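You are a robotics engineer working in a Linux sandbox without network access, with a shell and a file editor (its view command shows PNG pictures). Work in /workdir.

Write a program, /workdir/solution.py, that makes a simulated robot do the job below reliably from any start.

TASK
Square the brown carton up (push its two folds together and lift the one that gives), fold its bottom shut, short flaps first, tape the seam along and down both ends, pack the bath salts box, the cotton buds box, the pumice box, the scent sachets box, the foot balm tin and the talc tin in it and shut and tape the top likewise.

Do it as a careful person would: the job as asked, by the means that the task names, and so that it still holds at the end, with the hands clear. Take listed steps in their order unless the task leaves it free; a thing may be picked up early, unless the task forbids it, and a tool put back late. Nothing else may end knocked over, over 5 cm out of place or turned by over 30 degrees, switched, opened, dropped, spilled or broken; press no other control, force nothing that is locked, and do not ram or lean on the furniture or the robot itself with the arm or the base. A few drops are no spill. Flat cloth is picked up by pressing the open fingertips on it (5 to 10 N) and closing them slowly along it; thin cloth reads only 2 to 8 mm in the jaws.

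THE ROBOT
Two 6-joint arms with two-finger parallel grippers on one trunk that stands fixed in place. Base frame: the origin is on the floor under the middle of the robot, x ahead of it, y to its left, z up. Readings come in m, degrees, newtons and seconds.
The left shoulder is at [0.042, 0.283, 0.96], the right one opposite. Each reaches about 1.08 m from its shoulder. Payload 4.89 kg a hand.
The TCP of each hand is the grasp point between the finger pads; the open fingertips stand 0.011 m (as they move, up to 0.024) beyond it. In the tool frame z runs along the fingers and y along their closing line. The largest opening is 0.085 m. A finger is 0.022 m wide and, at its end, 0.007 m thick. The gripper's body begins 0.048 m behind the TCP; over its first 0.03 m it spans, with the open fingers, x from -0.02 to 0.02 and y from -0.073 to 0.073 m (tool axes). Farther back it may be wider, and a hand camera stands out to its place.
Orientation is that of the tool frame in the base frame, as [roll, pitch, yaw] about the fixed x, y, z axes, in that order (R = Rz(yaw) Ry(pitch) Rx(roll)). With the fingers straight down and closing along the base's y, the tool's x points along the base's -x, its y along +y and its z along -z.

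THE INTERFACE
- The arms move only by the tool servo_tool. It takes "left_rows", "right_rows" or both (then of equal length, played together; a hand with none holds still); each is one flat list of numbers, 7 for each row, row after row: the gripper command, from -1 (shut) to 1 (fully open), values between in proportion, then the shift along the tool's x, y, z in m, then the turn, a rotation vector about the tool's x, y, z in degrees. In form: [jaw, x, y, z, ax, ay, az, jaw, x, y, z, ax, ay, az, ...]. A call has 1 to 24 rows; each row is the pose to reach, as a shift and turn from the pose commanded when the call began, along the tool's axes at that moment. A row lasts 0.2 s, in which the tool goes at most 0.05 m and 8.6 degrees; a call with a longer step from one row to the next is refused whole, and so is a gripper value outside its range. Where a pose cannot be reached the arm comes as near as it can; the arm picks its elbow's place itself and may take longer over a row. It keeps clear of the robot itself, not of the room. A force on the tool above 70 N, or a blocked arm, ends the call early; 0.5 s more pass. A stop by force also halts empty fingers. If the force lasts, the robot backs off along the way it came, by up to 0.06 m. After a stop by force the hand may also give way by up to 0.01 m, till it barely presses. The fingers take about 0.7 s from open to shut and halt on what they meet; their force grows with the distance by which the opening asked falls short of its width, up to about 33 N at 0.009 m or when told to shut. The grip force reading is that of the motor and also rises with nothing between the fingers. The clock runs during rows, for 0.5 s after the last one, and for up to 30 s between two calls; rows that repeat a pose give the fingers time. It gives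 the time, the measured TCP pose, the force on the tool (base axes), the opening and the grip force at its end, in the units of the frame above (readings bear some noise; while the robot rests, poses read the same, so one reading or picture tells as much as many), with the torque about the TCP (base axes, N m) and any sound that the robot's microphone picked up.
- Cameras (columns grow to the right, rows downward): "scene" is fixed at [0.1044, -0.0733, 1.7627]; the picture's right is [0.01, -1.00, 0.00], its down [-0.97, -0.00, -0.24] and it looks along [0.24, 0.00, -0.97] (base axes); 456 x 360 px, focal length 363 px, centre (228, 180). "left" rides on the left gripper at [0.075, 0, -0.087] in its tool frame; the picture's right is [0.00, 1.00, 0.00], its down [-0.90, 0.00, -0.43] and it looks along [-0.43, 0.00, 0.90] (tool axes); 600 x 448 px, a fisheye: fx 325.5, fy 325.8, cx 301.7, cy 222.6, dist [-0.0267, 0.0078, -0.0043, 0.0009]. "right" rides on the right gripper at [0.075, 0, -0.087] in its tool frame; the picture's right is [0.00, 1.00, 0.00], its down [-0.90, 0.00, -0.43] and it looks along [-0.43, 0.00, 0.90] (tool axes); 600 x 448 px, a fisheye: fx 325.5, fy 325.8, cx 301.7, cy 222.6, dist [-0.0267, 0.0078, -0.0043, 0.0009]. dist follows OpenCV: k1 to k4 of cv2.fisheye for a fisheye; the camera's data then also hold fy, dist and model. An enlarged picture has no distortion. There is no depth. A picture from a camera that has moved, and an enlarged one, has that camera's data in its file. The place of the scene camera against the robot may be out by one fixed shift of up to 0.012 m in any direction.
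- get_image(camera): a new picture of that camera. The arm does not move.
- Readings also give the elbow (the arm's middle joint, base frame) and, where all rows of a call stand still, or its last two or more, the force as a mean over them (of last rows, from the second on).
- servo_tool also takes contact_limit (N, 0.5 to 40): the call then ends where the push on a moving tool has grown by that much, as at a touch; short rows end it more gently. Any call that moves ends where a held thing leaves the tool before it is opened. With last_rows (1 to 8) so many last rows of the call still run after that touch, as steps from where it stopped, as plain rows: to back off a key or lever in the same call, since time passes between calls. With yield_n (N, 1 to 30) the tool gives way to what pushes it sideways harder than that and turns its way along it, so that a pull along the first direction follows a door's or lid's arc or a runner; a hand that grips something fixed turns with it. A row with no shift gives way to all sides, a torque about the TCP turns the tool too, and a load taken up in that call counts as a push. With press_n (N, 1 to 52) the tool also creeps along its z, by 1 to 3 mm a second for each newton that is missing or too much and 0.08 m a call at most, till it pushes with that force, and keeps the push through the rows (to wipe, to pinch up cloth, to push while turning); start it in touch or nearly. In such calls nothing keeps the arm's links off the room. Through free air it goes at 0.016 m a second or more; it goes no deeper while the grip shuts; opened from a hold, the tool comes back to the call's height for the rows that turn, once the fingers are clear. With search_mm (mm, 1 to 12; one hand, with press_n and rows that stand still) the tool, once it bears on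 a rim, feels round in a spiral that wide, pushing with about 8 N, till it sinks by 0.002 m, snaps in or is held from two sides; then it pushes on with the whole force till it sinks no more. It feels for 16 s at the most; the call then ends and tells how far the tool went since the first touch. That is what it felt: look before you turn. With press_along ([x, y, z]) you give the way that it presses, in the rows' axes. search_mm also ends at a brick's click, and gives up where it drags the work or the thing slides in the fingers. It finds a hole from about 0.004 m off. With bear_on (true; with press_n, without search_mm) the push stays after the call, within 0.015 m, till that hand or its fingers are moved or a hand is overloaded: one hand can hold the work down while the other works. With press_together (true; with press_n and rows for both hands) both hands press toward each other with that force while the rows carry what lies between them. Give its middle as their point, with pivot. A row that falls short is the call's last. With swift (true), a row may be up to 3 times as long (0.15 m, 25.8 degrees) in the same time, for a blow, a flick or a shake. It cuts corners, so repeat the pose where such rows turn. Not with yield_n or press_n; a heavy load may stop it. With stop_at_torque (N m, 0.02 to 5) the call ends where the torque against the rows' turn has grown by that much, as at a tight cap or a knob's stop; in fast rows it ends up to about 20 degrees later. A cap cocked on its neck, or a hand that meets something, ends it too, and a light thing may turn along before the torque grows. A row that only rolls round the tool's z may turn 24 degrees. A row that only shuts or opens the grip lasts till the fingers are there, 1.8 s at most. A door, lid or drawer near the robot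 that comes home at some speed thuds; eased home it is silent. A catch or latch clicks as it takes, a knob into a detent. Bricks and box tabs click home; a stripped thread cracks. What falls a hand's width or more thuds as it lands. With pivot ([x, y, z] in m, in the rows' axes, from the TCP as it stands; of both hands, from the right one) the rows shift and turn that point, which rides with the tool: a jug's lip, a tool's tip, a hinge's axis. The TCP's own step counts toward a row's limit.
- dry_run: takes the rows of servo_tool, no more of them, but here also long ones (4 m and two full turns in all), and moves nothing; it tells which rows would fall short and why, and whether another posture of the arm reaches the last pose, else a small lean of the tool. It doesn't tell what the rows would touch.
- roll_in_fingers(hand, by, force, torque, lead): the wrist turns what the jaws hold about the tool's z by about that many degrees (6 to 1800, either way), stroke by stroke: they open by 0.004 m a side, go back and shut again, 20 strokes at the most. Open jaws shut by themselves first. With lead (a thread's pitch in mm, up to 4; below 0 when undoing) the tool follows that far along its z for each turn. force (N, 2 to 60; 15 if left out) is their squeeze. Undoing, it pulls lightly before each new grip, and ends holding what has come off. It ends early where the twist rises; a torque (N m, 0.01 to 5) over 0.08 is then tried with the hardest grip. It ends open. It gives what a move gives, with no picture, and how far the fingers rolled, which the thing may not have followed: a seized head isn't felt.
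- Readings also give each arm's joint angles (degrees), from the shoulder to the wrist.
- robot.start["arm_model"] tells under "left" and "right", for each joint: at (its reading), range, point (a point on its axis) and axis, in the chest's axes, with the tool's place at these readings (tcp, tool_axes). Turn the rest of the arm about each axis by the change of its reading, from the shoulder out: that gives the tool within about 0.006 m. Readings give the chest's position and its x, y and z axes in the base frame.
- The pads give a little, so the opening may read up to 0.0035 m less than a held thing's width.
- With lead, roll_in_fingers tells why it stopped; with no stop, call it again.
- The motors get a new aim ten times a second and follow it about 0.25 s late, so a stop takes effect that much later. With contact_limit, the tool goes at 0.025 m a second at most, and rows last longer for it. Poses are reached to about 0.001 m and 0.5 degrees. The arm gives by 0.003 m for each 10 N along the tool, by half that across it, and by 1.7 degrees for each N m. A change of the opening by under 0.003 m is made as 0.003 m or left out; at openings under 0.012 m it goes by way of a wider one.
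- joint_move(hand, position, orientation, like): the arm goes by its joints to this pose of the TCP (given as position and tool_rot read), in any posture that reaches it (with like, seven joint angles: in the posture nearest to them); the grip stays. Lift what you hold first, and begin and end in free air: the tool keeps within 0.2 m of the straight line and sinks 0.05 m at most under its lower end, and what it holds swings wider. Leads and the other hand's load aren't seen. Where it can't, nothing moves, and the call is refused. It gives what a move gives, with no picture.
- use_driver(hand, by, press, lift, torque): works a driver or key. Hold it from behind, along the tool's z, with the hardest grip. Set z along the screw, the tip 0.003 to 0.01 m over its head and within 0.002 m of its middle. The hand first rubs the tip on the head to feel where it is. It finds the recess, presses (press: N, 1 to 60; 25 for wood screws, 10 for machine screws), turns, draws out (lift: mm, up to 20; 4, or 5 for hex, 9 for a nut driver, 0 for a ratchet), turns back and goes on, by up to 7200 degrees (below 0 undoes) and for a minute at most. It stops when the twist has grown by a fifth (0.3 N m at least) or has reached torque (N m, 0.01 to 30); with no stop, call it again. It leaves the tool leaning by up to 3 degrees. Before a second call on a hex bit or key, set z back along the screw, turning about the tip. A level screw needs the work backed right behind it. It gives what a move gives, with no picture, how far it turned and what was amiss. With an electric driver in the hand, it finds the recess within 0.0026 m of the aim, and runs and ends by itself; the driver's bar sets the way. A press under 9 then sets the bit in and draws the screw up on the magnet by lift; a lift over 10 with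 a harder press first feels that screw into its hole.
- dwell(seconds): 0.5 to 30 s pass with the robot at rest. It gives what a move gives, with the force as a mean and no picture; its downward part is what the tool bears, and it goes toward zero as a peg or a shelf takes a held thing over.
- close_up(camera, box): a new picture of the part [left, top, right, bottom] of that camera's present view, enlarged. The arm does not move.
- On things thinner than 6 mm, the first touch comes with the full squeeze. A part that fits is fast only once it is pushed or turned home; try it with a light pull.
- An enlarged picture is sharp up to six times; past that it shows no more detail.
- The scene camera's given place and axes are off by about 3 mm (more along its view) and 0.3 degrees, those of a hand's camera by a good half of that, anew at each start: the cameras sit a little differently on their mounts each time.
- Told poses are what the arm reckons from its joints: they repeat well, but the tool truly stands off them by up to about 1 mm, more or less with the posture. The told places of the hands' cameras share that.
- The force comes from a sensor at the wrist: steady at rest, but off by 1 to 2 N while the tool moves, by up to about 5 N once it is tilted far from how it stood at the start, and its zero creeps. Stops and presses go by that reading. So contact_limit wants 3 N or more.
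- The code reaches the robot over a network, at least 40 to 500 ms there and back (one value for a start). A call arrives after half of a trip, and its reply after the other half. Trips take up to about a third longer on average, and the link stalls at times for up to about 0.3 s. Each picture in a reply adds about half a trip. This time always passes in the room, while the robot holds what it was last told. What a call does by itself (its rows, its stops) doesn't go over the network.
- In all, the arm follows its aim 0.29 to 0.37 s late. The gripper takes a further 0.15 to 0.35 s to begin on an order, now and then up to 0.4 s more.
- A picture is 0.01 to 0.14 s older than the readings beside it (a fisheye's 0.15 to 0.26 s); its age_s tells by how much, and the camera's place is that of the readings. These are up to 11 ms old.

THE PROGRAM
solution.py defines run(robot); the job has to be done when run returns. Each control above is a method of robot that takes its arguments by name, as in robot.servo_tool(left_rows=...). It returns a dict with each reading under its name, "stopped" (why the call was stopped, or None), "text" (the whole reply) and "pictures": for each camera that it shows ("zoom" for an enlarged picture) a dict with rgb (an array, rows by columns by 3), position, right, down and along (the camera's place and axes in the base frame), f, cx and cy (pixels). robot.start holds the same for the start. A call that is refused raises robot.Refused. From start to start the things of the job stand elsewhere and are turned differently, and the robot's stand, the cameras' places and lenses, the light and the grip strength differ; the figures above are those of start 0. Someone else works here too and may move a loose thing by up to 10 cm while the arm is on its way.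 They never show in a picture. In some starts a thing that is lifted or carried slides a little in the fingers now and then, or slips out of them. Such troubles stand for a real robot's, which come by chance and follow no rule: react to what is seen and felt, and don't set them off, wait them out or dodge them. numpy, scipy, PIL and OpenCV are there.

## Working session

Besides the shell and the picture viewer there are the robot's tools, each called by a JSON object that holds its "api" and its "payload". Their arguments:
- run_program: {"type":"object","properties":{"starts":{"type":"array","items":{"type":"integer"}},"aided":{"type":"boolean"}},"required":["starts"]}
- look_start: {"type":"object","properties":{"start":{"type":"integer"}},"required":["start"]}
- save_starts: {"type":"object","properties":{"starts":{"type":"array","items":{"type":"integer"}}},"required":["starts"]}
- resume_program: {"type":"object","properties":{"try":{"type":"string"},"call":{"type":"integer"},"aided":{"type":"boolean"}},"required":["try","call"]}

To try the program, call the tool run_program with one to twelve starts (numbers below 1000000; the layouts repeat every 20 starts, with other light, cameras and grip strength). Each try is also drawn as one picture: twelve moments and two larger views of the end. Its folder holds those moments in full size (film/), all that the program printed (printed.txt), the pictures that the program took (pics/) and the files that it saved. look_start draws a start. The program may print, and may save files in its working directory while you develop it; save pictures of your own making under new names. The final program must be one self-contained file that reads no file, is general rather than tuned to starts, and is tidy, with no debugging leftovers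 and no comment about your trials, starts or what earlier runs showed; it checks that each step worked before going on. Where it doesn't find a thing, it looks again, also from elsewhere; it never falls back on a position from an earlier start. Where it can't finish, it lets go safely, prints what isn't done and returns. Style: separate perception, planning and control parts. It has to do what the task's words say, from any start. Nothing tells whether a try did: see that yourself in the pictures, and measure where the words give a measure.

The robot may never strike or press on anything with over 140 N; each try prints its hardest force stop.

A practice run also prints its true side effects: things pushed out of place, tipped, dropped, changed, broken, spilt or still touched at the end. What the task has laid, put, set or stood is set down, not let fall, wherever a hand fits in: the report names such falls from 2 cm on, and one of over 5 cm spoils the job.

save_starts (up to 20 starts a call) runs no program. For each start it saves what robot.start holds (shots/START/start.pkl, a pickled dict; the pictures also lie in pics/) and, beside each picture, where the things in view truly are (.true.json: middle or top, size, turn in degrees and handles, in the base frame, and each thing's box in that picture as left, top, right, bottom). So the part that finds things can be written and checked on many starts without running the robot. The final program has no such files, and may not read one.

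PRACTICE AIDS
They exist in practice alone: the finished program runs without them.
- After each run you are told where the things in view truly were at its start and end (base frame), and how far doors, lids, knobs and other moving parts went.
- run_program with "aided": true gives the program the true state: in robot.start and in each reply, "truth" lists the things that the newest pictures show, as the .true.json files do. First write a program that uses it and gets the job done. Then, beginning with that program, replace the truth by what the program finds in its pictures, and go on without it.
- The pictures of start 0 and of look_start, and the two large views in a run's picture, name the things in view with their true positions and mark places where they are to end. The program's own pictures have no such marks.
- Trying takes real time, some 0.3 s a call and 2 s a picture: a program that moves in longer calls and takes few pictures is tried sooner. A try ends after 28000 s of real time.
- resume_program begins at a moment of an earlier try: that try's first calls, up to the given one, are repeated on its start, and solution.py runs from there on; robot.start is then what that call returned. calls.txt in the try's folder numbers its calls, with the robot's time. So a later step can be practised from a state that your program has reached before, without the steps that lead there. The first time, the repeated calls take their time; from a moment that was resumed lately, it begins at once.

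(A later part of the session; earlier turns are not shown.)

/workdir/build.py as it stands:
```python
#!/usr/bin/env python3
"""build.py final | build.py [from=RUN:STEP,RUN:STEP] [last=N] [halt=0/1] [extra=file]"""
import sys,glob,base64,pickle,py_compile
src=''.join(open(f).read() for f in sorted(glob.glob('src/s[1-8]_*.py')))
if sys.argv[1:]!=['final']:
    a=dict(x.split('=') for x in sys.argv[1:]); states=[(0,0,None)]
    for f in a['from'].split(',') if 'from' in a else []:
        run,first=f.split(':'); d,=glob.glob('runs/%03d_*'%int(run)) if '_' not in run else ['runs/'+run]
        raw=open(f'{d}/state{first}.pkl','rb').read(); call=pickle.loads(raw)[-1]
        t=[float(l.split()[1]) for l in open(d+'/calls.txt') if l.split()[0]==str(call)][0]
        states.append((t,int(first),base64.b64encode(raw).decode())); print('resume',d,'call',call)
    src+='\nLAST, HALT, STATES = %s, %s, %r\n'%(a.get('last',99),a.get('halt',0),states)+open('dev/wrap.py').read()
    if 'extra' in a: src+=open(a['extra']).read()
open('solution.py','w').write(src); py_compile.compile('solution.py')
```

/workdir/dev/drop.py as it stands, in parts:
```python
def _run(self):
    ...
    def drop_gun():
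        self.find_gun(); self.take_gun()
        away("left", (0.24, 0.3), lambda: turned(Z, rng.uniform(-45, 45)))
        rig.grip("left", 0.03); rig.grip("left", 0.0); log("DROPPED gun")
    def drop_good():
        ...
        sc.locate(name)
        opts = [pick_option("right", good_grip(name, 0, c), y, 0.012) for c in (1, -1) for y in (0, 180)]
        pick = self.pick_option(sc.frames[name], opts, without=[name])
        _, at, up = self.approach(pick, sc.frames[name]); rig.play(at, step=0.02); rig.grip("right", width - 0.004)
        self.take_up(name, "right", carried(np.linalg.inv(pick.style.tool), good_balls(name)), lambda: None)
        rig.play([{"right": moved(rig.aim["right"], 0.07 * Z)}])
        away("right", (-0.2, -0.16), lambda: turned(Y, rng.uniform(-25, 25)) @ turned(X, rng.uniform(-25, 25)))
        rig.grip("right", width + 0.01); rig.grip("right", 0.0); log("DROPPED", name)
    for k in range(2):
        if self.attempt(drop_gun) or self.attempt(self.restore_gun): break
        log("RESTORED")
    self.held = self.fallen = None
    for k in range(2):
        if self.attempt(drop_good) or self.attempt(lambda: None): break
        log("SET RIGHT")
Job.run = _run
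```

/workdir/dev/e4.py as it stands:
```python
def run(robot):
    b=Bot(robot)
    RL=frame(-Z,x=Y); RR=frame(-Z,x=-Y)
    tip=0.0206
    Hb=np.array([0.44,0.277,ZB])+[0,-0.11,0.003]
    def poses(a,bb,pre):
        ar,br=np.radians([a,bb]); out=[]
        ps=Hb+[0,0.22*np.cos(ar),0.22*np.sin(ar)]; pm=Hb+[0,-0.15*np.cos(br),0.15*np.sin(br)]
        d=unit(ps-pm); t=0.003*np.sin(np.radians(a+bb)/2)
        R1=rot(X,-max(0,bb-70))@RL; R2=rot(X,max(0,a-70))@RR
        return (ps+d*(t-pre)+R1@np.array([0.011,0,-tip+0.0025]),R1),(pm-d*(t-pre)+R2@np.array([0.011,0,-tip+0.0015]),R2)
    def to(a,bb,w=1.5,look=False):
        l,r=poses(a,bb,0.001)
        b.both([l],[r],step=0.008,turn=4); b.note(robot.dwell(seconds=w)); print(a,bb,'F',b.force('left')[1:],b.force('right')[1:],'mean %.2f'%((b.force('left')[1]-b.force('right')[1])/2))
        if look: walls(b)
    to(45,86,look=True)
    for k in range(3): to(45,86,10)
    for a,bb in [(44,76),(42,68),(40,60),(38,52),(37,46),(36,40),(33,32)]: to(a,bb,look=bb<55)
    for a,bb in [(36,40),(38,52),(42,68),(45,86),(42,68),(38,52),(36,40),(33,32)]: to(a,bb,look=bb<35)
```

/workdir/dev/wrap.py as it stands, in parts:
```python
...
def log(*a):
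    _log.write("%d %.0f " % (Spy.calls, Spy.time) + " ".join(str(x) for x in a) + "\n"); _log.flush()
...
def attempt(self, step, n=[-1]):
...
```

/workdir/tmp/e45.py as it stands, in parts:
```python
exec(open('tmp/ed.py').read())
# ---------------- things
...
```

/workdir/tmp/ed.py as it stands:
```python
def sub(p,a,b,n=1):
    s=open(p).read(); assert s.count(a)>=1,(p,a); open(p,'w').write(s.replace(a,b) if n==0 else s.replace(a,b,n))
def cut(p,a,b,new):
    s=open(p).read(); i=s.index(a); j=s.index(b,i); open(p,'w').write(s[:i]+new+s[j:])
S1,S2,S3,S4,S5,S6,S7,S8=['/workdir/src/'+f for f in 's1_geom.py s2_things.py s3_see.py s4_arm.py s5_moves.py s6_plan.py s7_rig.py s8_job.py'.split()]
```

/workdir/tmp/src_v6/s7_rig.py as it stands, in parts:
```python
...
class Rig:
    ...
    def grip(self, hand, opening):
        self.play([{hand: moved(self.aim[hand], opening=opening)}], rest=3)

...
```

{"api": "run_program", "payload": {"starts": [0,1,4,6,8,11], "aided": true}}

```text
start 0: the program ran to its end; ended at 431 s after 163 calls; force stops 0; side effects: gift balm was dropped, not set down; gift talc was dropped, not set down; foot balm tin was let fall 15 cm into its place; talc tin was let fall 10 cm into its place; picture: runs/045_start0/film.png
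truly, at the start (base frame, m): brown carton middle [0.395, 0.16, 0.75], turned -90.0 degrees; bath salts box middle [0.402, -0.156, 0.766], turned 8.0 degrees; brown carton inside top [0.35, 0.16, 0.826], turned -90.0 degrees; cotton buds box middle [0.517, -0.175, 0.764], turned -55.0 degrees; pumice box middle [0.257, -0.283, 0.762], turned -91.0 degrees; scent sachets box middle [0.416, -0.312, 0.763], turned -7.0 degrees; foot balm tin middle [0.334, -0.293, 0.763], turned -70.0 degrees; talc tin middle [0.291, -0.203, 0.767], turned 19.0 degrees; brown carton left top flap middle [0.48, 0.195, 0.756], turned to 0.0 degrees (shut 90.0, open 0.0); brown carton front top flap middle [0.484, 0.16, 0.75], turned to 0.0 degrees (shut 90.0, open 0.0); carton leaflet middle [0.724, -0.064, 0.873], turned -88.0 degrees; brown carton back top flap middle [0.484, 0.01, 0.759], turned to 0.0 degrees (shut 90.0, open 0.0); brown carton left wall middle [0.395, 0.195, 0.756], turned to 2.0 degrees (shut 90.0, open 0.0); packing board middle [0.405, 0.095, 0.744], turned -90.0 degrees; brown carton right top flap middle [0.48, -0.025, 0.752], turned to -0.0 degrees (shut 90.0, open 0.0); red tape gun middle [0.406, 0.422, 0.777], turned -2.0 degrees
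truly, at the end (base frame, m): brown carton middle [0.394, 0.179, 0.75], turned -89.0 degrees; bath salts box middle [0.402, -0.156, 0.766], turned 8.0 degrees; brown carton inside top [0.349, 0.178, 0.826], turned -89.0 degrees; cotton buds box middle [0.517, -0.175, 0.764], turned -55.0 degrees; pumice box middle [0.257, -0.283, 0.762], turned -91.0 degrees; scent sachets box middle [0.416, -0.312, 0.763], turned -7.0 degrees; foot balm tin middle [0.278, -0.036, 0.763], turned 170.0 degrees; talc tin middle [0.349, -0.108, 0.767], turned -31.0 degrees; brown carton back bottom flap middle [0.306, 0.096, 0.879], turned to 0.0 degrees (shut 90.0, open 0.0); brown carton back wall middle [0.395, 0.097, 0.879], turned to 123.0 degrees (shut 90.0, open 0.0); brown carton right bottom flap middle [0.311, 0.026, 0.813], turned to 0.0 degrees (shut 90.0, open 0.0); brown carton left bottom flap middle [0.308, 0.249, 0.816], turned to 0.0 degrees (shut 90.0, open 0.0); brown carton back top flap middle [0.484, 0.098, 0.879], turned to 0.0 degrees (shut 90.0, open 0.0); brown carton left wall middle [0.393, 0.249, 0.816], turned to 57.0 degrees (shut 90.0, open 0.0); brown carton front bottom flap middle [0.305, 0.178, 0.75], turned to 0.1 degrees (shut 90.0, open 0.0); packing board middle [0.405, 0.095, 0.744], turned -90.0 degrees
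truly, parts that move: brown carton left top flap turns from 90 (shut) to 0 (open) degrees: 0 at the start, 0 to 0.2 on the way, 0.2 at the end; brown carton front top flap turns from 90 (shut) to 0 (open) degrees: 0 at the start, 0 to 0 on the way, 0 at the end; brown carton back top flap turns from 90 (shut) to 0 (open) degrees: 0 at the start, 0 to 0 on the way, 0 at the end; brown carton left wall turns from 90 (shut) to 0 (open) degrees: 2 at the start, 2 to 127.4 on the way, 57 at the end; brown carton right top flap turns from 90 (shut) to 0 (open) degrees: -0 at the start, -0 to -0 on the way, -0 at the end; brown carton left bottom flap turns from 90 (shut) to 0 (open) degrees: 0 at the start, 0 to 0 on the way, 0 at the end; brown carton right wall turns from 90 (shut) to 0 (open) degrees: 2 at the start, 2 to 127.4 on the way, 57 at the end; brown carton right bottom flap turns from 90 (shut) to 0 (open) degrees: -0 at the start, -0 to -0 on the way, 0 at the end

start 1: the program ran to its end; ended at 292 s after 126 calls; force stops 0; side effects: gift salts was dropped, not set down; gift buds was dropped, not set down; bath salts box was let fall 19 cm into its place; cotton buds box was let fall 19 cm into its place; picture: runs/045_start1/film.png
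truly, at the start (base frame, m): brown carton middle [0.446, 0.26, 0.75], turned -102.0 degrees; bath salts box middle [0.575, -0.178, 0.766], turned 7.0 degrees; brown carton inside top [0.402, 0.269, 0.826], turned -102.0 degrees; cotton buds box middle [0.588, -0.09, 0.764], turned -13.0 degrees; pumice box middle [0.469, -0.166, 0.762], turned -143.0 degrees; scent sachets box middle [0.416, -0.062, 0.763], turned -156.0 degrees; foot balm tin middle [0.3, -0.179, 0.763], turned -42.0 degrees; talc tin middle [0.314, -0.077, 0.767], turned -19.0 degrees; brown carton left top flap middle [0.536, 0.278, 0.756], turned to 0.0 degrees (shut 90.0, open 0.0); red tape gun middle [0.457, 0.522, 0.777], turned -2.0 degrees; brown carton front top flap middle [0.533, 0.242, 0.75], turned to 0.0 degrees (shut 90.0, open 0.0); brown carton left wall middle [0.453, 0.295, 0.756], turned to 2.0 degrees (shut 90.0, open 0.0); carton leaflet middle [0.768, 0.107, 0.873], turned -87.0 degrees; brown carton left bottom flap middle [0.37, 0.312, 0.756], turned to 0.0 degrees (shut 90.0, open 0.0); packing board middle [0.455, 0.195, 0.744], turned -90.0 degrees; brown carton right top flap middle [0.492, 0.062, 0.752], turned to -0.0 degrees (shut 90.0, open 0.0)
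truly, at the end (base frame, m): brown carton middle [0.459, 0.287, 0.75], turned -101.0 degrees; bath salts box middle [0.395, -0.003, 0.766], turned -40.0 degrees; cotton buds box middle [0.516, 0.029, 0.764], turned -52.0 degrees; pumice box middle [0.469, -0.166, 0.762], turned -143.0 degrees; scent sachets box middle [0.421, -0.075, 0.763], turned -156.0 degrees; foot balm tin middle [0.3, -0.179, 0.763], turned -42.0 degrees; talc tin middle [0.314, -0.077, 0.767], turned -19.0 degrees; brown carton right wall middle [0.43, 0.142, 0.817], turned to 61.6 degrees (shut 90.0, open 0.0); brown carton right bottom flap middle [0.347, 0.159, 0.817], turned to -0.0 degrees (shut 90.0, open 0.0); brown carton back wall middle [0.445, 0.217, 0.885], turned to 118.4 degrees (shut 90.0, open 0.0); brown carton right top flap middle [0.513, 0.126, 0.817], turned to -0.0 degrees (shut 90.0, open 0.0); brown carton back bottom flap middle [0.358, 0.234, 0.885], turned to 0.0 degrees (shut 90.0, open 0.0); brown carton back top flap middle [0.532, 0.199, 0.885], turned to 0.0 degrees (shut 90.0, open 0.0); packing board middle [0.455, 0.195, 0.744], turned -90.0 degrees; brown carton front bottom flap middle [0.372, 0.304, 0.75], turned to 0.0 degrees (shut 90.0, open 0.0); brown carton front top flap middle [0.546, 0.269, 0.75], turned to 0.0 degrees (shut 90.0, open 0.0)
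truly, parts that move: brown carton left top flap turns from 90 (shut) to 0 (open) degrees: 0 at the start, 0 to 0 on the way, 0 at the end; brown carton front top flap turns from 90 (shut) to 0 (open) degrees: 0 at the start, 0 to 0 on the way, 0 at the end; brown carton left wall turns from 90 (shut) to 0 (open) degrees: 2 at the start, 2 to 127.3 on the way, 61.6 at the end; brown carton left bottom flap turns from 90 (shut) to 0 (open) degrees: 0 at the start, 0 to 0 on the way, 0 at the end; brown carton right top flap turns from 90 (shut) to 0 (open) degrees: -0 at the start, -0 to -0 on the way, -0 at the end; brown carton front bottom flap turns from 90 (shut) to 0 (open) degrees: 0 at the start, 0 to 0 on the way, 0 at the end; brown carton right wall turns from 90 (shut) to 0 (open) degrees: 2 at the start, 2 to 127.3 on the way, 61.6 at the end; brown carton right bottom flap turns from 90 (shut) to 0 (open) degrees: -0 at the start, -0 to -0 on the way, -0 at the end

start 4: the program ran to its end; ended at 357 s after 158 calls; force stops 0; side effects: gift buds was dropped, not set down; gift sachets was dropped, not set down; cotton buds box was let fall 18 cm into its place; scent sachets box was let fall 13 cm into its place; picture: runs/045_start4/film.png
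truly, at the start (base frame, m): brown carton middle [0.545, 0.26, 0.75], turned -90.0 degrees; bath salts box middle [0.421, -0.182, 0.766], turned -122.0 degrees; brown carton inside top [0.5, 0.26, 0.826], turned -90.0 degrees; cotton buds box middle [0.66, -0.063, 0.764], turned -90.0 degrees; pumice box middle [0.752, -0.21, 0.759], turned 4.0 degrees; scent sachets box middle [0.575, -0.073, 0.763], turned -54.0 degrees; foot balm tin middle [0.536, -0.159, 0.763], turned 0.0 degrees; talc tin middle [0.421, -0.085, 0.767], turned -34.0 degrees; red tape gun middle [0.557, 0.522, 0.777], turned -2.0 degrees; brown carton left top flap middle [0.63, 0.295, 0.756], turned to 0.0 degrees (shut 90.0, open 0.0); brown carton left wall middle [0.545, 0.295, 0.756], turned to 2.0 degrees (shut 90.0, open 0.0); brown carton front top flap middle [0.634, 0.26, 0.75], turned to 0.0 degrees (shut 90.0, open 0.0); brown carton left bottom flap middle [0.46, 0.295, 0.756], turned to 0.0 degrees (shut 90.0, open 0.0); brown carton right wall middle [0.545, 0.075, 0.752], turned to 2.0 degrees (shut 90.0, open 0.0); brown carton right top flap middle [0.63, 0.075, 0.752], turned to -0.0 degrees (shut 90.0, open 0.0); brown carton right bottom flap middle [0.46, 0.075, 0.752], turned to -0.0 degrees (shut 90.0, open 0.0)
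truly, at the end (base frame, m): bath salts box middle [0.421, -0.182, 0.766], turned -122.0 degrees; brown carton inside top [0.501, 0.279, 0.826], turned -90.0 degrees; cotton buds box middle [0.632, 0.031, 0.764], turned -89.0 degrees; pumice box middle [0.752, -0.21, 0.759], turned 4.0 degrees; scent sachets box middle [0.559, -0.002, 0.763], turned -22.0 degrees; foot balm tin middle [0.536, -0.159, 0.763], turned 0.0 degrees; talc tin middle [0.421, -0.085, 0.767], turned -34.0 degrees; brown carton back bottom flap middle [0.456, 0.187, 0.872], turned to 0.0 degrees (shut 90.0, open 0.0); brown carton back wall middle [0.545, 0.186, 0.872], turned to 128.2 degrees (shut 90.0, open 0.0); brown carton right bottom flap middle [0.46, 0.122, 0.809], turned to -0.0 degrees (shut 90.0, open 0.0); brown carton back top flap middle [0.634, 0.185, 0.872], turned to 0.0 degrees (shut 90.0, open 0.0); packing board middle [0.555, 0.195, 0.744], turned -90.0 degrees; brown carton front bottom flap middle [0.457, 0.279, 0.75], turned to 0.0 degrees (shut 90.0, open 0.0); brown carton left bottom flap middle [0.462, 0.345, 0.812], turned to 0.0 degrees (shut 90.0, open 0.0); brown carton left wall middle [0.547, 0.344, 0.812], turned to 51.8 degrees (shut 90.0, open 0.0); brown carton left top flap middle [0.631, 0.343, 0.812], turned to 0.9 degrees (shut 90.0, open 0.0)
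truly, parts that move: brown carton left top flap turns from 90 (shut) to 0 (open) degrees: 0 at the start, 0 to 0.9 on the way, 0.9 at the end; brown carton left wall turns from 90 (shut) to 0 (open) degrees: 2 at the start, 2 to 127.2 on the way, 51.8 at the end; brown carton front top flap turns from 90 (shut) to 0 (open) degrees: 0 at the start, 0 to 0 on the way, 0 at the end; brown carton left bottom flap turns from 90 (shut) to 0 (open) degrees: 0 at the start, 0 to 0 on the way, 0 at the end; brown carton right wall turns from 90 (shut) to 0 (open) degrees: 2 at the start, 2 to 127.2 on the way, 51.8 at the end; brown carton right top flap turns from 90 (shut) to 0 (open) degrees: -0 at the start, -0 to -0 on the way, -0 at the end; brown carton right bottom flap turns from 90 (shut) to 0 (open) degrees: -0 at the start, -0 to -0 on the way, -0 at the end; brown carton front bottom flap turns from 90 (shut) to 0 (open) degrees: 0 at the start, 0 to 0 on the way, 0 at the end

start 6: the program ran to its end; ended at 321 s after 142 calls; force stops 0; side effects: gift salts was dropped, not set down; gift buds was dropped, not set down; bath salts box was let fall 16 cm into its place; cotton buds box was let fall 17 cm into its place; picture: runs/045_start6/film.png
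truly, at the start (base frame, m): bath salts box middle [0.469, -0.231, 0.766], turned -136.0 degrees; brown carton inside top [0.672, 0.185, 0.826], turned -136.0 degrees; cotton buds box middle [0.528, -0.156, 0.764], turned 157.0 degrees; pumice box middle [0.409, -0.111, 0.762], turned 133.0 degrees; scent sachets box middle [0.477, -0.084, 0.763], turned -136.0 degrees; foot balm tin middle [0.301, -0.061, 0.763], turned -108.0 degrees; talc tin middle [0.43, 0.003, 0.767], turned 89.0 degrees; brown carton left bottom flap middle [0.669, 0.239, 0.756], turned to 0.0 degrees (shut 90.0, open 0.0); carton leaflet middle [0.776, -0.24, 0.873], turned -136.0 degrees; brown carton front bottom flap middle [0.641, 0.217, 0.75], turned to 0.0 degrees (shut 90.0, open 0.0); brown carton left wall middle [0.728, 0.178, 0.756], turned to 2.0 degrees (shut 90.0, open 0.0); brown carton back bottom flap middle [0.533, 0.113, 0.759], turned to 0.0 degrees (shut 90.0, open 0.0); packing board middle [0.663, 0.101, 0.744], turned -136.0 degrees; brown carton back top flap middle [0.656, -0.015, 0.759], turned to 0.0 degrees (shut 90.0, open 0.0); brown carton left top flap middle [0.787, 0.116, 0.756], turned to 0.0 degrees (shut 90.0, open 0.0); brown carton right bottom flap middle [0.51, 0.086, 0.752], turned to -0.0 degrees (shut 90.0, open 0.0)
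truly, at the end (base frame, m): brown carton middle [0.716, 0.152, 0.75], turned -135.0 degrees; bath salts box middle [0.503, -0.007, 0.766], turned -101.0 degrees; cotton buds box middle [0.489, -0.016, 0.801], turned -165.0 degrees; pumice box middle [0.409, -0.111, 0.762], turned 133.0 degrees; scent sachets box middle [0.477, -0.089, 0.763], turned -136.0 degrees; foot balm tin middle [0.301, -0.061, 0.763], turned -108.0 degrees; talc tin middle [0.43, 0.002, 0.767], turned 88.0 degrees; brown carton right bottom flap middle [0.554, 0.109, 0.819], turned to -0.0 degrees (shut 90.0, open 0.0); brown carton back bottom flap middle [0.608, 0.169, 0.889], turned to 0.3 degrees (shut 90.0, open 0.0); brown carton right wall middle [0.615, 0.049, 0.819], turned to 64.8 degrees (shut 90.0, open 0.0); brown carton back wall middle [0.671, 0.106, 0.889], turned to 115.2 degrees (shut 90.0, open 0.0); brown carton right top flap middle [0.675, -0.01, 0.819], turned to -0.0 degrees (shut 90.0, open 0.0); brown carton back top flap middle [0.734, 0.044, 0.889], turned to 0.0 degrees (shut 90.0, open 0.0); packing board middle [0.663, 0.101, 0.744], turned -136.0 degrees; brown carton front bottom flap middle [0.652, 0.214, 0.75], turned to 0.0 degrees (shut 90.0, open 0.0); brown carton left bottom flap middle [0.711, 0.268, 0.82], turned to 0.0 degrees (shut 90.0, open 0.0)
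truly, parts that move: brown carton left bottom flap turns from 90 (shut) to 0 (open) degrees: 0 at the start, 0 to 0 on the way, 0 at the end; brown carton front bottom flap turns from 90 (shut) to 0 (open) degrees: 0 at the start, 0 to 0 on the way, 0 at the end; brown carton left wall turns from 90 (shut) to 0 (open) degrees: 2 at the start, 2 to 127.1 on the way, 67.1 at the end; brown carton back bottom flap turns from 90 (shut) to 0 (open) degrees: 0 at the start, 0 to 0.3 on the way, 0.3 at the end; brown carton back top flap turns from 90 (shut) to 0 (open) degrees: 0 at the start, 0 to 0 on the way, 0 at the end; brown carton left top flap turns from 90 (shut) to 0 (open) degrees: 0 at the start, 0 to 0 on the way, 0 at the end; brown carton right bottom flap turns from 90 (shut) to 0 (open) degrees: -0 at the start, -0 to -0 on the way, -0 at the end; brown carton right wall turns from 90 (shut) to 0 (open) degrees: 2 at the start, 2 to 67.1 on the way, 64.8 at the end

start 8: the program ran to its end; ended at 270 s after 122 calls; force stops 0; side effects: gift sachets was dropped, not set down; gift pumice was dropped, not set down; pumice box was let fall 12 cm into its place; scent sachets box was let fall 19 cm into its place; picture: runs/045_start8/film.png
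truly, at the start (base frame, m): bath salts box middle [0.56, -0.175, 0.766], turned -90.0 degrees; brown carton inside top [0.4, 0.26, 0.826], turned -90.0 degrees; cotton buds box middle [0.586, -0.091, 0.764], turned -16.0 degrees; pumice box middle [0.441, -0.165, 0.762], turned -19.0 degrees; scent sachets box middle [0.443, -0.041, 0.763], turned 87.0 degrees; foot balm tin middle [0.336, -0.14, 0.763], turned -166.0 degrees; talc tin middle [0.319, -0.063, 0.767], turned 115.0 degrees; brown carton left top flap middle [0.53, 0.295, 0.756], turned to 0.0 degrees (shut 90.0, open 0.0); red tape gun middle [0.457, 0.522, 0.777], turned -2.0 degrees; brown carton front top flap middle [0.534, 0.26, 0.75], turned to 0.0 degrees (shut 90.0, open 0.0); brown carton left wall middle [0.445, 0.295, 0.756], turned to 2.0 degrees (shut 90.0, open 0.0); carton leaflet middle [0.745, 0.04, 0.873], turned -92.0 degrees; brown carton right top flap middle [0.53, 0.075, 0.752], turned to -0.0 degrees (shut 90.0, open 0.0); brown carton left bottom flap middle [0.36, 0.295, 0.756], turned to 0.0 degrees (shut 90.0, open 0.0); packing board middle [0.455, 0.195, 0.744], turned -90.0 degrees; brown carton right wall middle [0.445, 0.075, 0.752], turned to 2.0 degrees (shut 90.0, open 0.0)
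truly, at the end (base frame, m): brown carton middle [0.448, 0.296, 0.75], turned -91.0 degrees; bath salts box middle [0.56, -0.175, 0.766], turned -90.0 degrees; brown carton inside top [0.403, 0.297, 0.826], turned -91.0 degrees; cotton buds box middle [0.586, -0.091, 0.764], turned -16.0 degrees; pumice box middle [0.506, -0.007, 0.762], turned -35.0 degrees; scent sachets box middle [0.421, 0.008, 0.763], turned 169.0 degrees; foot balm tin middle [0.336, -0.14, 0.763], turned -166.0 degrees; talc tin middle [0.319, -0.063, 0.767], turned 115.0 degrees; brown carton right top flap middle [0.531, 0.131, 0.803], turned to 0.1 degrees (shut 90.0, open 0.0); carton leaflet middle [0.745, 0.04, 0.873], turned -92.0 degrees; brown carton back top flap middle [0.535, 0.189, 0.859], turned to 0.0 degrees (shut 90.0, open 0.0); brown carton right wall middle [0.446, 0.131, 0.803], turned to 44.7 degrees (shut 90.0, open 0.0); brown carton back wall middle [0.447, 0.19, 0.859], turned to 135.3 degrees (shut 90.0, open 0.0); brown carton right bottom flap middle [0.361, 0.133, 0.803], turned to -0.0 degrees (shut 90.0, open 0.0); brown carton back bottom flap middle [0.358, 0.191, 0.859], turned to 0.0 degrees (shut 90.0, open 0.0); packing board middle [0.455, 0.195, 0.744], turned -90.0 degrees
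truly, parts that move: brown carton left top flap turns from 90 (shut) to 0 (open) degrees: 0 at the start, 0 to 0 on the way, 0 at the end; brown carton front top flap turns from 90 (shut) to 0 (open) degrees: 0 at the start, 0 to 0 on the way, 0 at the end; brown carton left wall turns from 90 (shut) to 0 (open) degrees: 2 at the start, 2 to 127.4 on the way, 44.7 at the end; brown carton right top flap turns from 90 (shut) to 0 (open) degrees: -0 at the start, -0 to 0.1 on the way, 0.1 at the end; brown carton left bottom flap turns from 90 (shut) to 0 (open) degrees: 0 at the start, 0 to 0 on the way, 0 at the end; brown carton right wall turns from 90 (shut) to 0 (open) degrees: 2 at the start, 2 to 127.4 on the way, 44.7 at the end; brown carton back top flap turns from 90 (shut) to 0 (open) degrees: 0 at the start, 0 to 0 on the way, 0 at the end; brown carton right bottom flap turns from 90 (shut) to 0 (open) degrees: -0 at the start, -0 to -0 on the way, -0 at the end

start 11: the program ran to its end; ended at 309 s after 128 calls; force stops 0; side effects: gift balm was dropped, not set down; gift talc was dropped, not set down; foot balm tin was let fall 18 cm into its place; talc tin was let fall 17 cm into its place; picture: runs/045_start11/film.png
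truly, at the start (base frame, m): bath salts box middle [0.611, -0.182, 0.766], turned -90.0 degrees; brown carton inside top [0.448, 0.252, 0.826], turned -90.0 degrees; cotton buds box middle [0.642, -0.088, 0.764], turned -172.0 degrees; pumice box middle [0.544, -0.204, 0.762], turned 79.0 degrees; scent sachets box middle [0.51, -0.075, 0.763], turned -90.0 degrees; foot balm tin middle [0.439, -0.196, 0.763], turned -57.0 degrees; talc tin middle [0.415, -0.046, 0.767], turned 51.0 degrees; brown carton right wall middle [0.494, 0.067, 0.752], turned to 2.0 degrees (shut 90.0, open 0.0); brown carton back top flap middle [0.583, 0.103, 0.759], turned to 0.0 degrees (shut 90.0, open 0.0); brown carton back wall middle [0.494, 0.102, 0.759], turned to 178.0 degrees (shut 90.0, open 0.0); red tape gun middle [0.503, 0.514, 0.777], turned -2.0 degrees; brown carton right bottom flap middle [0.409, 0.067, 0.752], turned to -0.0 degrees (shut 90.0, open 0.0); brown carton left top flap middle [0.578, 0.288, 0.756], turned to 0.0 degrees (shut 90.0, open 0.0); brown carton back bottom flap middle [0.405, 0.102, 0.759], turned to 0.0 degrees (shut 90.0, open 0.0); brown carton left wall middle [0.493, 0.287, 0.756], turned to 2.0 degrees (shut 90.0, open 0.0); brown carton front top flap middle [0.582, 0.253, 0.75], turned to 0.0 degrees (shut 90.0, open 0.0)
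truly, at the end (base frame, m): bath salts box middle [0.611, -0.182, 0.766], turned -90.0 degrees; cotton buds box middle [0.642, -0.088, 0.764], turned -172.0 degrees; pumice box middle [0.544, -0.204, 0.762], turned 79.0 degrees; scent sachets box middle [0.51, -0.075, 0.763], turned -90.0 degrees; foot balm tin middle [0.531, -0.008, 0.763], turned -13.0 degrees; talc tin middle [0.462, 0.021, 0.767], turned 4.0 degrees; brown carton right top flap middle [0.589, 0.123, 0.817], turned to -0.0 degrees (shut 90.0, open 0.0); brown carton right wall middle [0.504, 0.123, 0.817], turned to 62.7 degrees (shut 90.0, open 0.0); carton leaflet middle [0.828, 0.061, 0.873], turned -92.0 degrees; brown carton back top flap middle [0.592, 0.201, 0.887], turned to 0.0 degrees (shut 90.0, open 0.0); brown carton right bottom flap middle [0.419, 0.122, 0.817], turned to -0.0 degrees (shut 90.0, open 0.0); brown carton back wall middle [0.503, 0.2, 0.887], turned to 117.3 degrees (shut 90.0, open 0.0); brown carton back bottom flap middle [0.414, 0.199, 0.887], turned to 0.0 degrees (shut 90.0, open 0.0); packing board middle [0.503, 0.187, 0.744], turned -90.0 degrees
truly, parts that move: brown carton right wall turns from 90 (shut) to 0 (open) degrees: 2 at the start, 2 to 126.7 on the way, 62.7 at the end; brown carton back top flap turns from 90 (shut) to 0 (open) degrees: 0 at the start, 0 to 0 on the way, 0 at the end; brown carton back wall turns from 90 (shut) to 0 (open) degrees: 178 at the start, 53.3 to 178 on the way, 117.3 at the end; brown carton right bottom flap turns from 90 (shut) to 0 (open) degrees: -0 at the start, -0 to -0 on the way, -0 at the end; brown carton left top flap turns from 90 (shut) to 0 (open) degrees: 0 at the start, 0 to 0.2 on the way,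 0.2 at the end; brown carton back bottom flap turns from 90 (shut) to 0 (open) degrees: 0 at the start, 0 to 0 on the way, 0 at the end; brown carton left wall turns from 90 (shut) to 0 (open) degrees: 2 at the start, 2 to 126.7 on the way, 62.7 at the end; brown carton front top flap turns from 90 (shut) to 0 (open) degrees: 0 at the start, 0 to 0 on the way, 0 at the end
```

```bash
cd /workdir; for s in 0 1 4 6 8 11; do echo "== $s"; awk '/STEP 2/{f=1} f' runs/045_start$s/log.txt | grep "STEP\|SETBACK\|DROPPED\|RESTORED\|SET RIGHT\|search.*tape gun\|Trace\|Error\|MSG.*lean" | cut -c1-170 | head -24; done
```

```text
== 0
32 91 === STEP 2
36 103 search sup 0.91 merit 2.57 up 1.00 tape gun [405.3 424.6] -2.3 err [-0.7  2.6] -0.3 (0.4s)
48 137 DROPPED gun
48 137 === STEP 3
60 168 search sup 0.89 merit 2.74 up 1.00 tape gun [409.1 419.6] -2.4 err [-1.9 -0.4] 0.6 (0.5s)
60 168 RESTORED
60 168 === STEP 4
64 177 search sup 0.89 merit 2.45 up 1.00 tape gun [410.7 419.7] -2.4 err [-0.3 -0.3] 0.6 (0.5s)
75 205 DROPPED gun
75 205 === STEP 5
87 234 search sup 0.87 merit 2.69 up 1.00 tape gun [410.7 416.7] -2.8 err [-1.3 -0.3] 0.2 (0.4s)
87 234 RESTORED
87 234 === STEP 6
101 279 DROPPED talc tin
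101 279 === STEP 7
106 289 SET RIGHT
106 289 === STEP 8
118 324 DROPPED foot balm tin
118 324 === STEP 9
145 388 SETBACK <run_path>.Setback: the foot balm tin is not to be seen ['set_right', 'locate']
163 430 SET RIGHT
== 1
34 88 === STEP 2
39 100 search sup 0.84 merit 2.22 up 1.00 tape gun [459.1 521.8] -1.8 err [ 2.1 -0.2] 0.2 (0.5s)
51 129 DROPPED gun
51 129 === STEP 3
62 152 search sup 0.77 merit 2.25 up 1.00 tape gun [461.6 521.1] -2.4 err [-0.4 -1.9] -0.4 (3.5s)
62 152 RESTORED
62 152 === STEP 4
66 161 search sup 0.91 merit 2.47 up 1.00 tape gun [463.5 519.3] -2.2 err [ 1.5 -3.7] -0.2 (0.4s)
78 189 DROPPED gun
78 189 === STEP 5
89 212 search sup 0.75 merit 1.97 up 1.00 tape gun [456.9 521.6] -2.5 err [-0.1 -1.4] 0.5 (3.5s)
89 212 RESTORED
89 212 === STEP 6
100 240 DROPPED cotton buds box
100 240 === STEP 7
106 254 SET RIGHT
106 254 === STEP 8
117 277 DROPPED bath salts box
117 277 === STEP 9
126 292 SET RIGHT
== 4
34 83 === STEP 2
39 93 search sup 0.84 merit 2.24 up 1.00 tape gun [558.  520.5] -2.3 err [ 1.  -1.5] -0.3 (0.4s)
51 119 DROPPED gun
51 119 === STEP 3
63 143 search sup 0.78 merit 2.15 up 1.00 tape gun [583.4 517.4] -3.6 err [-0.6 -2.6] -0.6 (3.4s)
91 222 search sup 0.81 merit 2.42 up 1.00 tape gun [557.4 519.7] -3.5 err [-0.6 -2.3] -0.5 (0.4s)
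91 222 RESTORED
91 222 === STEP 4
96 232 search sup 0.86 merit 2.28 up 1.00 tape gun [558.3 520.6] -3.2 err [ 0.3 -1.4] -0.2 (0.5s)
107 256 DROPPED gun
107 256 === STEP 5
118 279 search sup 0.74 merit 1.84 up 1.00 tape gun [561.6 518.7] -3.4 err [-0.4 -0.3] -0.4 (3.5s)
118 279 RESTORED
118 279 === STEP 6
122 291 SETBACK <run_path>.Setback: the arms have no room ['drop_good', 'pick_option']
137 319 DROPPED cotton buds box
137 319 === STEP 7
142 327 SET RIGHT
142 327 === STEP 8
153 348 DROPPED scent sachets box
153 348 === STEP 9
158 356 SET RIGHT
== 6
33 78 === STEP 2
37 89 search sup 0.90 merit 2.51 up 1.00 tape gun [900.7 325.8] -48.3 err [ 1.7 -0.2] -0.3 (0.4s)
48 110 DROPPED gun
48 110 === STEP 3
59 131 search sup 0.88 merit 2.37 up 1.00 tape gun [906.1 321.7] -48.2 err [ 2.1 -0.3] -0.2 (0.4s)
59 131 RESTORED
59 131 === STEP 4
63 137 search sup 0.89 merit 2.49 up 1.00 tape gun [905.9 321.6] -48.2 err [ 1.9 -0.4] -0.2 (0.4s)
74 160 DROPPED gun
74 160 === STEP 5
85 183 search sup 0.88 merit 2.43 up 1.00 tape gun [901.4 328.1] -48.2 err [ 1.4 -0.9] -0.2 (0.4s)
85 183 RESTORED
85 183 === STEP 6
97 211 DROPPED bath salts box
97 211 === STEP 7
102 220 SET RIGHT
102 220 === STEP 8
106 226 SETBACK <run_path>.Setback: the arms have no room ['drop_good', 'pick_option']
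123 268 DROPPED cotton buds box
123 268 === STEP 9
142 321 SET RIGHT
== 8
33 80 === STEP 2
38 91 search sup 0.81 merit 2.07 up 1.00 tape gun [457.2 520. ] -2.4 err [ 0.2 -2. ] -0.4 (0.5s)
50 119 DROPPED gun
50 119 === STEP 3
61 142 search sup 0.85 merit 2.38 up 1.00 tape gun [448.7 520.8] -4.0 err [ 0.7 -1.2] -2.0 (0.4s)
61 142 RESTORED
61 142 === STEP 4
65 148 search sup 0.93 merit 2.59 up 1.00 tape gun [448.2 521.7] -3.0 err [ 0.2 -0.3] -1.0 (0.5s)
77 174 DROPPED gun
77 174 === STEP 5
88 195 search sup 0.88 merit 2.78 up 1.00 tape gun [455.7 519.4] -3.8 err [ 0.7 -1.6] -0.8 (0.4s)
88 195 RESTORED
88 195 === STEP 6
100 226 DROPPED pumice box
100 226 === STEP 7
106 240 SET RIGHT
106 240 === STEP 8
117 263 DROPPED scent sachets box
117 263 === STEP 9
122 270 SET RIGHT
== 11
32 85 === STEP 2
37 97 search sup 0.89 merit 2.44 up 1.00 tape gun [501.3 511.8] -2.1 err [-1.7 -2.2] -0.1 (0.4s)
49 125 DROPPED gun
49 125 === STEP 3
60 147 search sup 0.88 merit 2.50 up 1.00 tape gun [523.2 511.6] -2.1 err [-1.8 -1.4] -0.1 (0.4s)
60 147 RESTORED
60 147 === STEP 4
64 153 search sup 0.91 merit 2.65 up 1.00 tape gun [523.4 511.4] -2.3 err [-1.6 -1.6] -0.3 (0.5s)
75 182 DROPPED gun
75 182 === STEP 5
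86 206 search sup 0.90 merit 2.83 up 1.00 tape gun [522.6 513.5] -2.9 err [-1.4 -0.5] -0.9 (0.4s)
86 206 RESTORED
86 206 === STEP 6
90 216 SETBACK <run_path>.Setback: the arms have no room ['drop_good', 'pick_option']
106 257 DROPPED talc tin
106 257 === STEP 7
112 271 SET RIGHT
112 271 === STEP 8
123 298 DROPPED foot balm tin
123 298 === STEP 9
128 308 SET RIGHT
```

```bash
cd /workdir && awk '/STEP 9/{f=1} f' runs/045_start0/log.txt | grep -v "route ok" | grep "foot balm\|SETBACK" | cut -c1-170 | head -30; ls runs/045_start0/v01[2-6]*; cat tmp/g3.py
```

```text
123 335 near sup 0.00 foot balm tin [330.  -86.8] 0.0 err [ 52.  -50.8] 10.0
123 335 search sup 0.52 merit 0.57 up 0.00 foot balm tin [266.  -41.5] 163.3 err [-12.   -5.5] -6.7 (0.8s)
130 349 near sup 0.10 foot balm tin [317.5 -83.1] 0.1 err [ 39.5 -47.1] 10.1
130 349 search sup 0.53 merit 0.55 up 0.00 foot balm tin [290.1 -39.5] -84.2 err [12.1 -3.5] -74.2 (1.0s)
134 361 near sup 0.00 foot balm tin [330.  -86.8] 0.0 err [ 52.  -50.8] 10.0
134 361 search sup 0.43 merit 0.11 up 1.00 foot balm tin [273.9 -31.7] 1.1 err [-4.1  4.3] 11.1 (0.6s)
141 377 near sup 0.00 foot balm tin [330.  -86.8] 0.0 err [ 52.  -50.8] 10.0
141 377 search sup 0.50 merit 0.30 up 0.00 foot balm tin [286.5 -32.1] -90.2 err [8.5 3.9] -80.2 (0.9s)
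145 388 near sup 0.00 foot balm tin [330.  -86.8] 0.0 err [ 52.  -50.8] 10.0
145 388 search sup 0.58 merit 0.65 up 0.00 foot balm tin [265.2 -35. ] 48.4 err [-12.8   1. ] 58.4 (0.8s)
145 388 SETBACK <run_path>.Setback: the foot balm tin is not to be seen ['set_right', 'locate']
148 393 search sup 0.00 merit -0.24 up 1.00 foot balm tin [ 566.8 -348.4] 0.0 err [ 288.8 -312.4] 10.0 (0.2s)
152 404 near sup 0.10 foot balm tin [326.2 -82.6] 0.5 err [ 48.2 -46.6] 10.5
152 404 search sup 0.56 merit 0.57 up 0.00 foot balm tin [286.7 -38.4] -107.7 err [ 8.7 -2.4] 82.3 (0.8s)
159 418 near sup 0.18 foot balm tin [331.  -80.5] -0.6 err [ 53.  -44.5] 9.4
159 418 search sup 0.46 merit 0.31 up 0.00 foot balm tin [284.7 -27. ] -39.2 err [6.7 9. ] -29.2 (0.9s)
163 430 near sup 0.00 foot balm tin [330.  -86.8] 0.0 err [ 52.  -50.8] 10.0
163 430 search sup 0.81 merit 0.30 up 1.00 foot balm tin [275.5 -31.3] 5.9 err [-2.5  4.7] 15.9 (0.1s)
runs/045_start0/v0121.pkl
runs/045_start0/v0123.pkl
runs/045_start0/v0125.pkl
runs/045_start0/v0126.pkl
runs/045_start0/v0129.pkl
runs/045_start0/v0130.pkl
runs/045_start0/v0132.pkl
runs/045_start0/v0134.pkl
runs/045_start0/v0137.pkl
runs/045_start0/v0138.pkl
runs/045_start0/v0140.pkl
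runs/045_start0/v0141.pkl
runs/045_start0/v0143.pkl
runs/045_start0/v0145.pkl
runs/045_start0/v0147.pkl
runs/045_start0/v0148.pkl
runs/045_start0/v0150.pkl
runs/045_start0/v0152.pkl
runs/045_start0/v0154.pkl
runs/045_start0/v0155.pkl
runs/045_start0/v0158.pkl
runs/045_start0/v0159.pkl
runs/045_start0/v0161.pkl
runs/045_start0/v0163.pkl
import sys,pickle,numpy as np,cv2
fs=sys.argv[1:]
ims=[]
for f in fs:
    d=pickle.load(open('runs/'+f+'.pkl','rb')); im=np.ascontiguousarray(d['picture']['rgb'][:,:,::-1])
    cv2.putText(im,f,(5,15),0,0.5,(0,255,255),1); ims.append(im)
while len(ims)%3: ims.append(0*ims[0])
cv2.imwrite('tmp/m2.png',np.vstack([np.hstack(ims[i:i+3]) for i in range(0,len(ims),3)]))
```

```bash
cd /workdir && python3 tmp/g3.py 045_start0/v0121 045_start0/v0123 045_start0/v0130
```

```text
(no output)
```

View /workdir/tmp/m2.png

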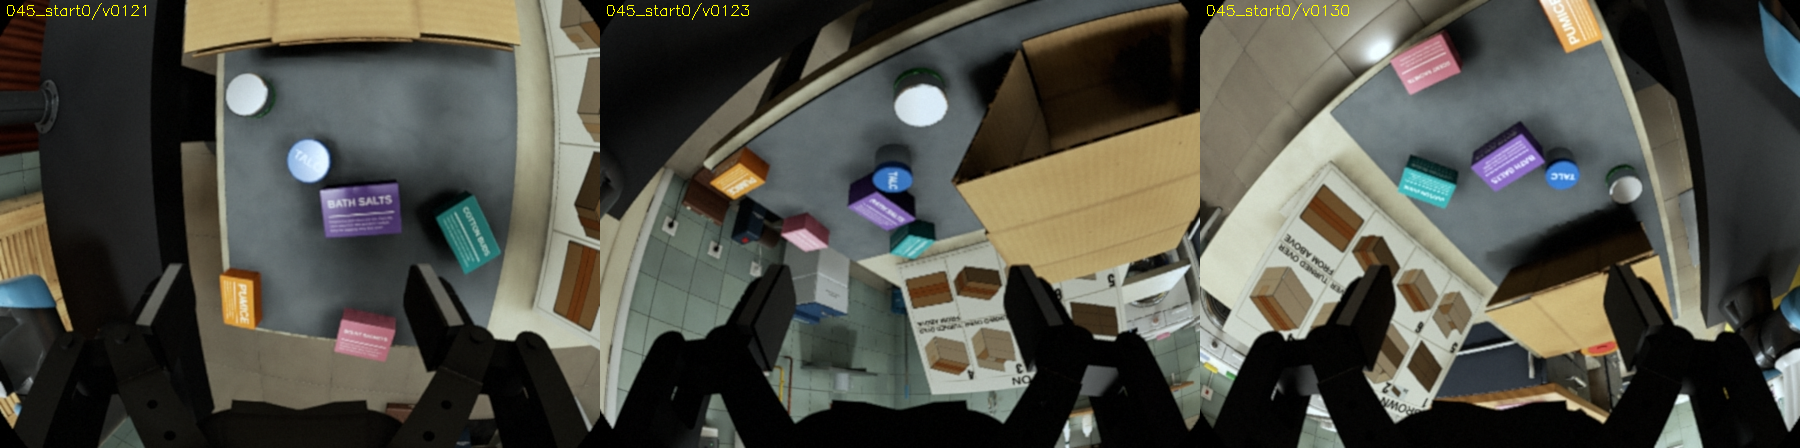

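```bash
cd /workdir && python3 - <<'E'
exec(open('tmp/ed.py').read())
p='dev/drop.py'
sub(p,'rig.grip("left", 0.03); rig.grip("left", 0.0); log("DROPPED gun")','rig.grip("left", 0.085); rig.grip("left", 0.085); rig.grip("left", 0.0); log("DROPPED gun")')
sub(p,'''    for k in range(2):
        if self.attempt(drop_gun)''','''    for k in range(3):
        if self.attempt(drop_gun)''')
cut(p,'    self.held = self.fallen = None','Job.run = _run','')
E
./build.py extra=dev/drop.py; grep -n "o[0-9]*\.[0-9] g" runs/045_start1/log.txt | grep "drop_gun" | cut -c1-150 | tail -8
```

```text
44:51 129 _run/drop_gun/grip l z900 e0.4 F[ 1.1  2.5 -1.9] T[-0.7  5.1  0.1] o21.9 g27
61:70 171 _run/drop_gun/take_gun/grasp_handle l z806 e0.6 F[ 0.3  0.4 -0.1] T[-0.5  0.3  0. ] o55.2 g0
62:71 173 _run/drop_gun/take_gun/grasp_handle l z777 e0.7 F[0.2 0.2 0.1] T[-0.2  0.3  0. ] o55.2 g0
63:72 176 _run/drop_gun/take_gun/grasp_handle/grip l z777 e0.6 F[ 0.5 -0.9  1.5] T[ 0.7  0.  -0.5] o21.9 g26
65:74 180 _run/drop_gun/take_gun l z832 e0.7 F[ 1.7  1.7 -5.7] T[-2.7  4.7 -2.6] o21.9 g27
66:75 182 _run/drop_gun/take_gun l z901 e0.7 F[ 1.9  1.5 -5.9] T[-2.7  4.9 -2.9] o21.9 g27
67:77 187 _run/drop_gun/grip l z942 e0.8 F[ 1.9  1.  -1.3] T[-1.5  3.6 -3. ] o31.2 g3
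68:78 189 _run/drop_gun/grip l z942 e0.2 F[ 1.8  1.4 -1.5] T[-1.3  4.5 -3.1] o21.9 g27
```

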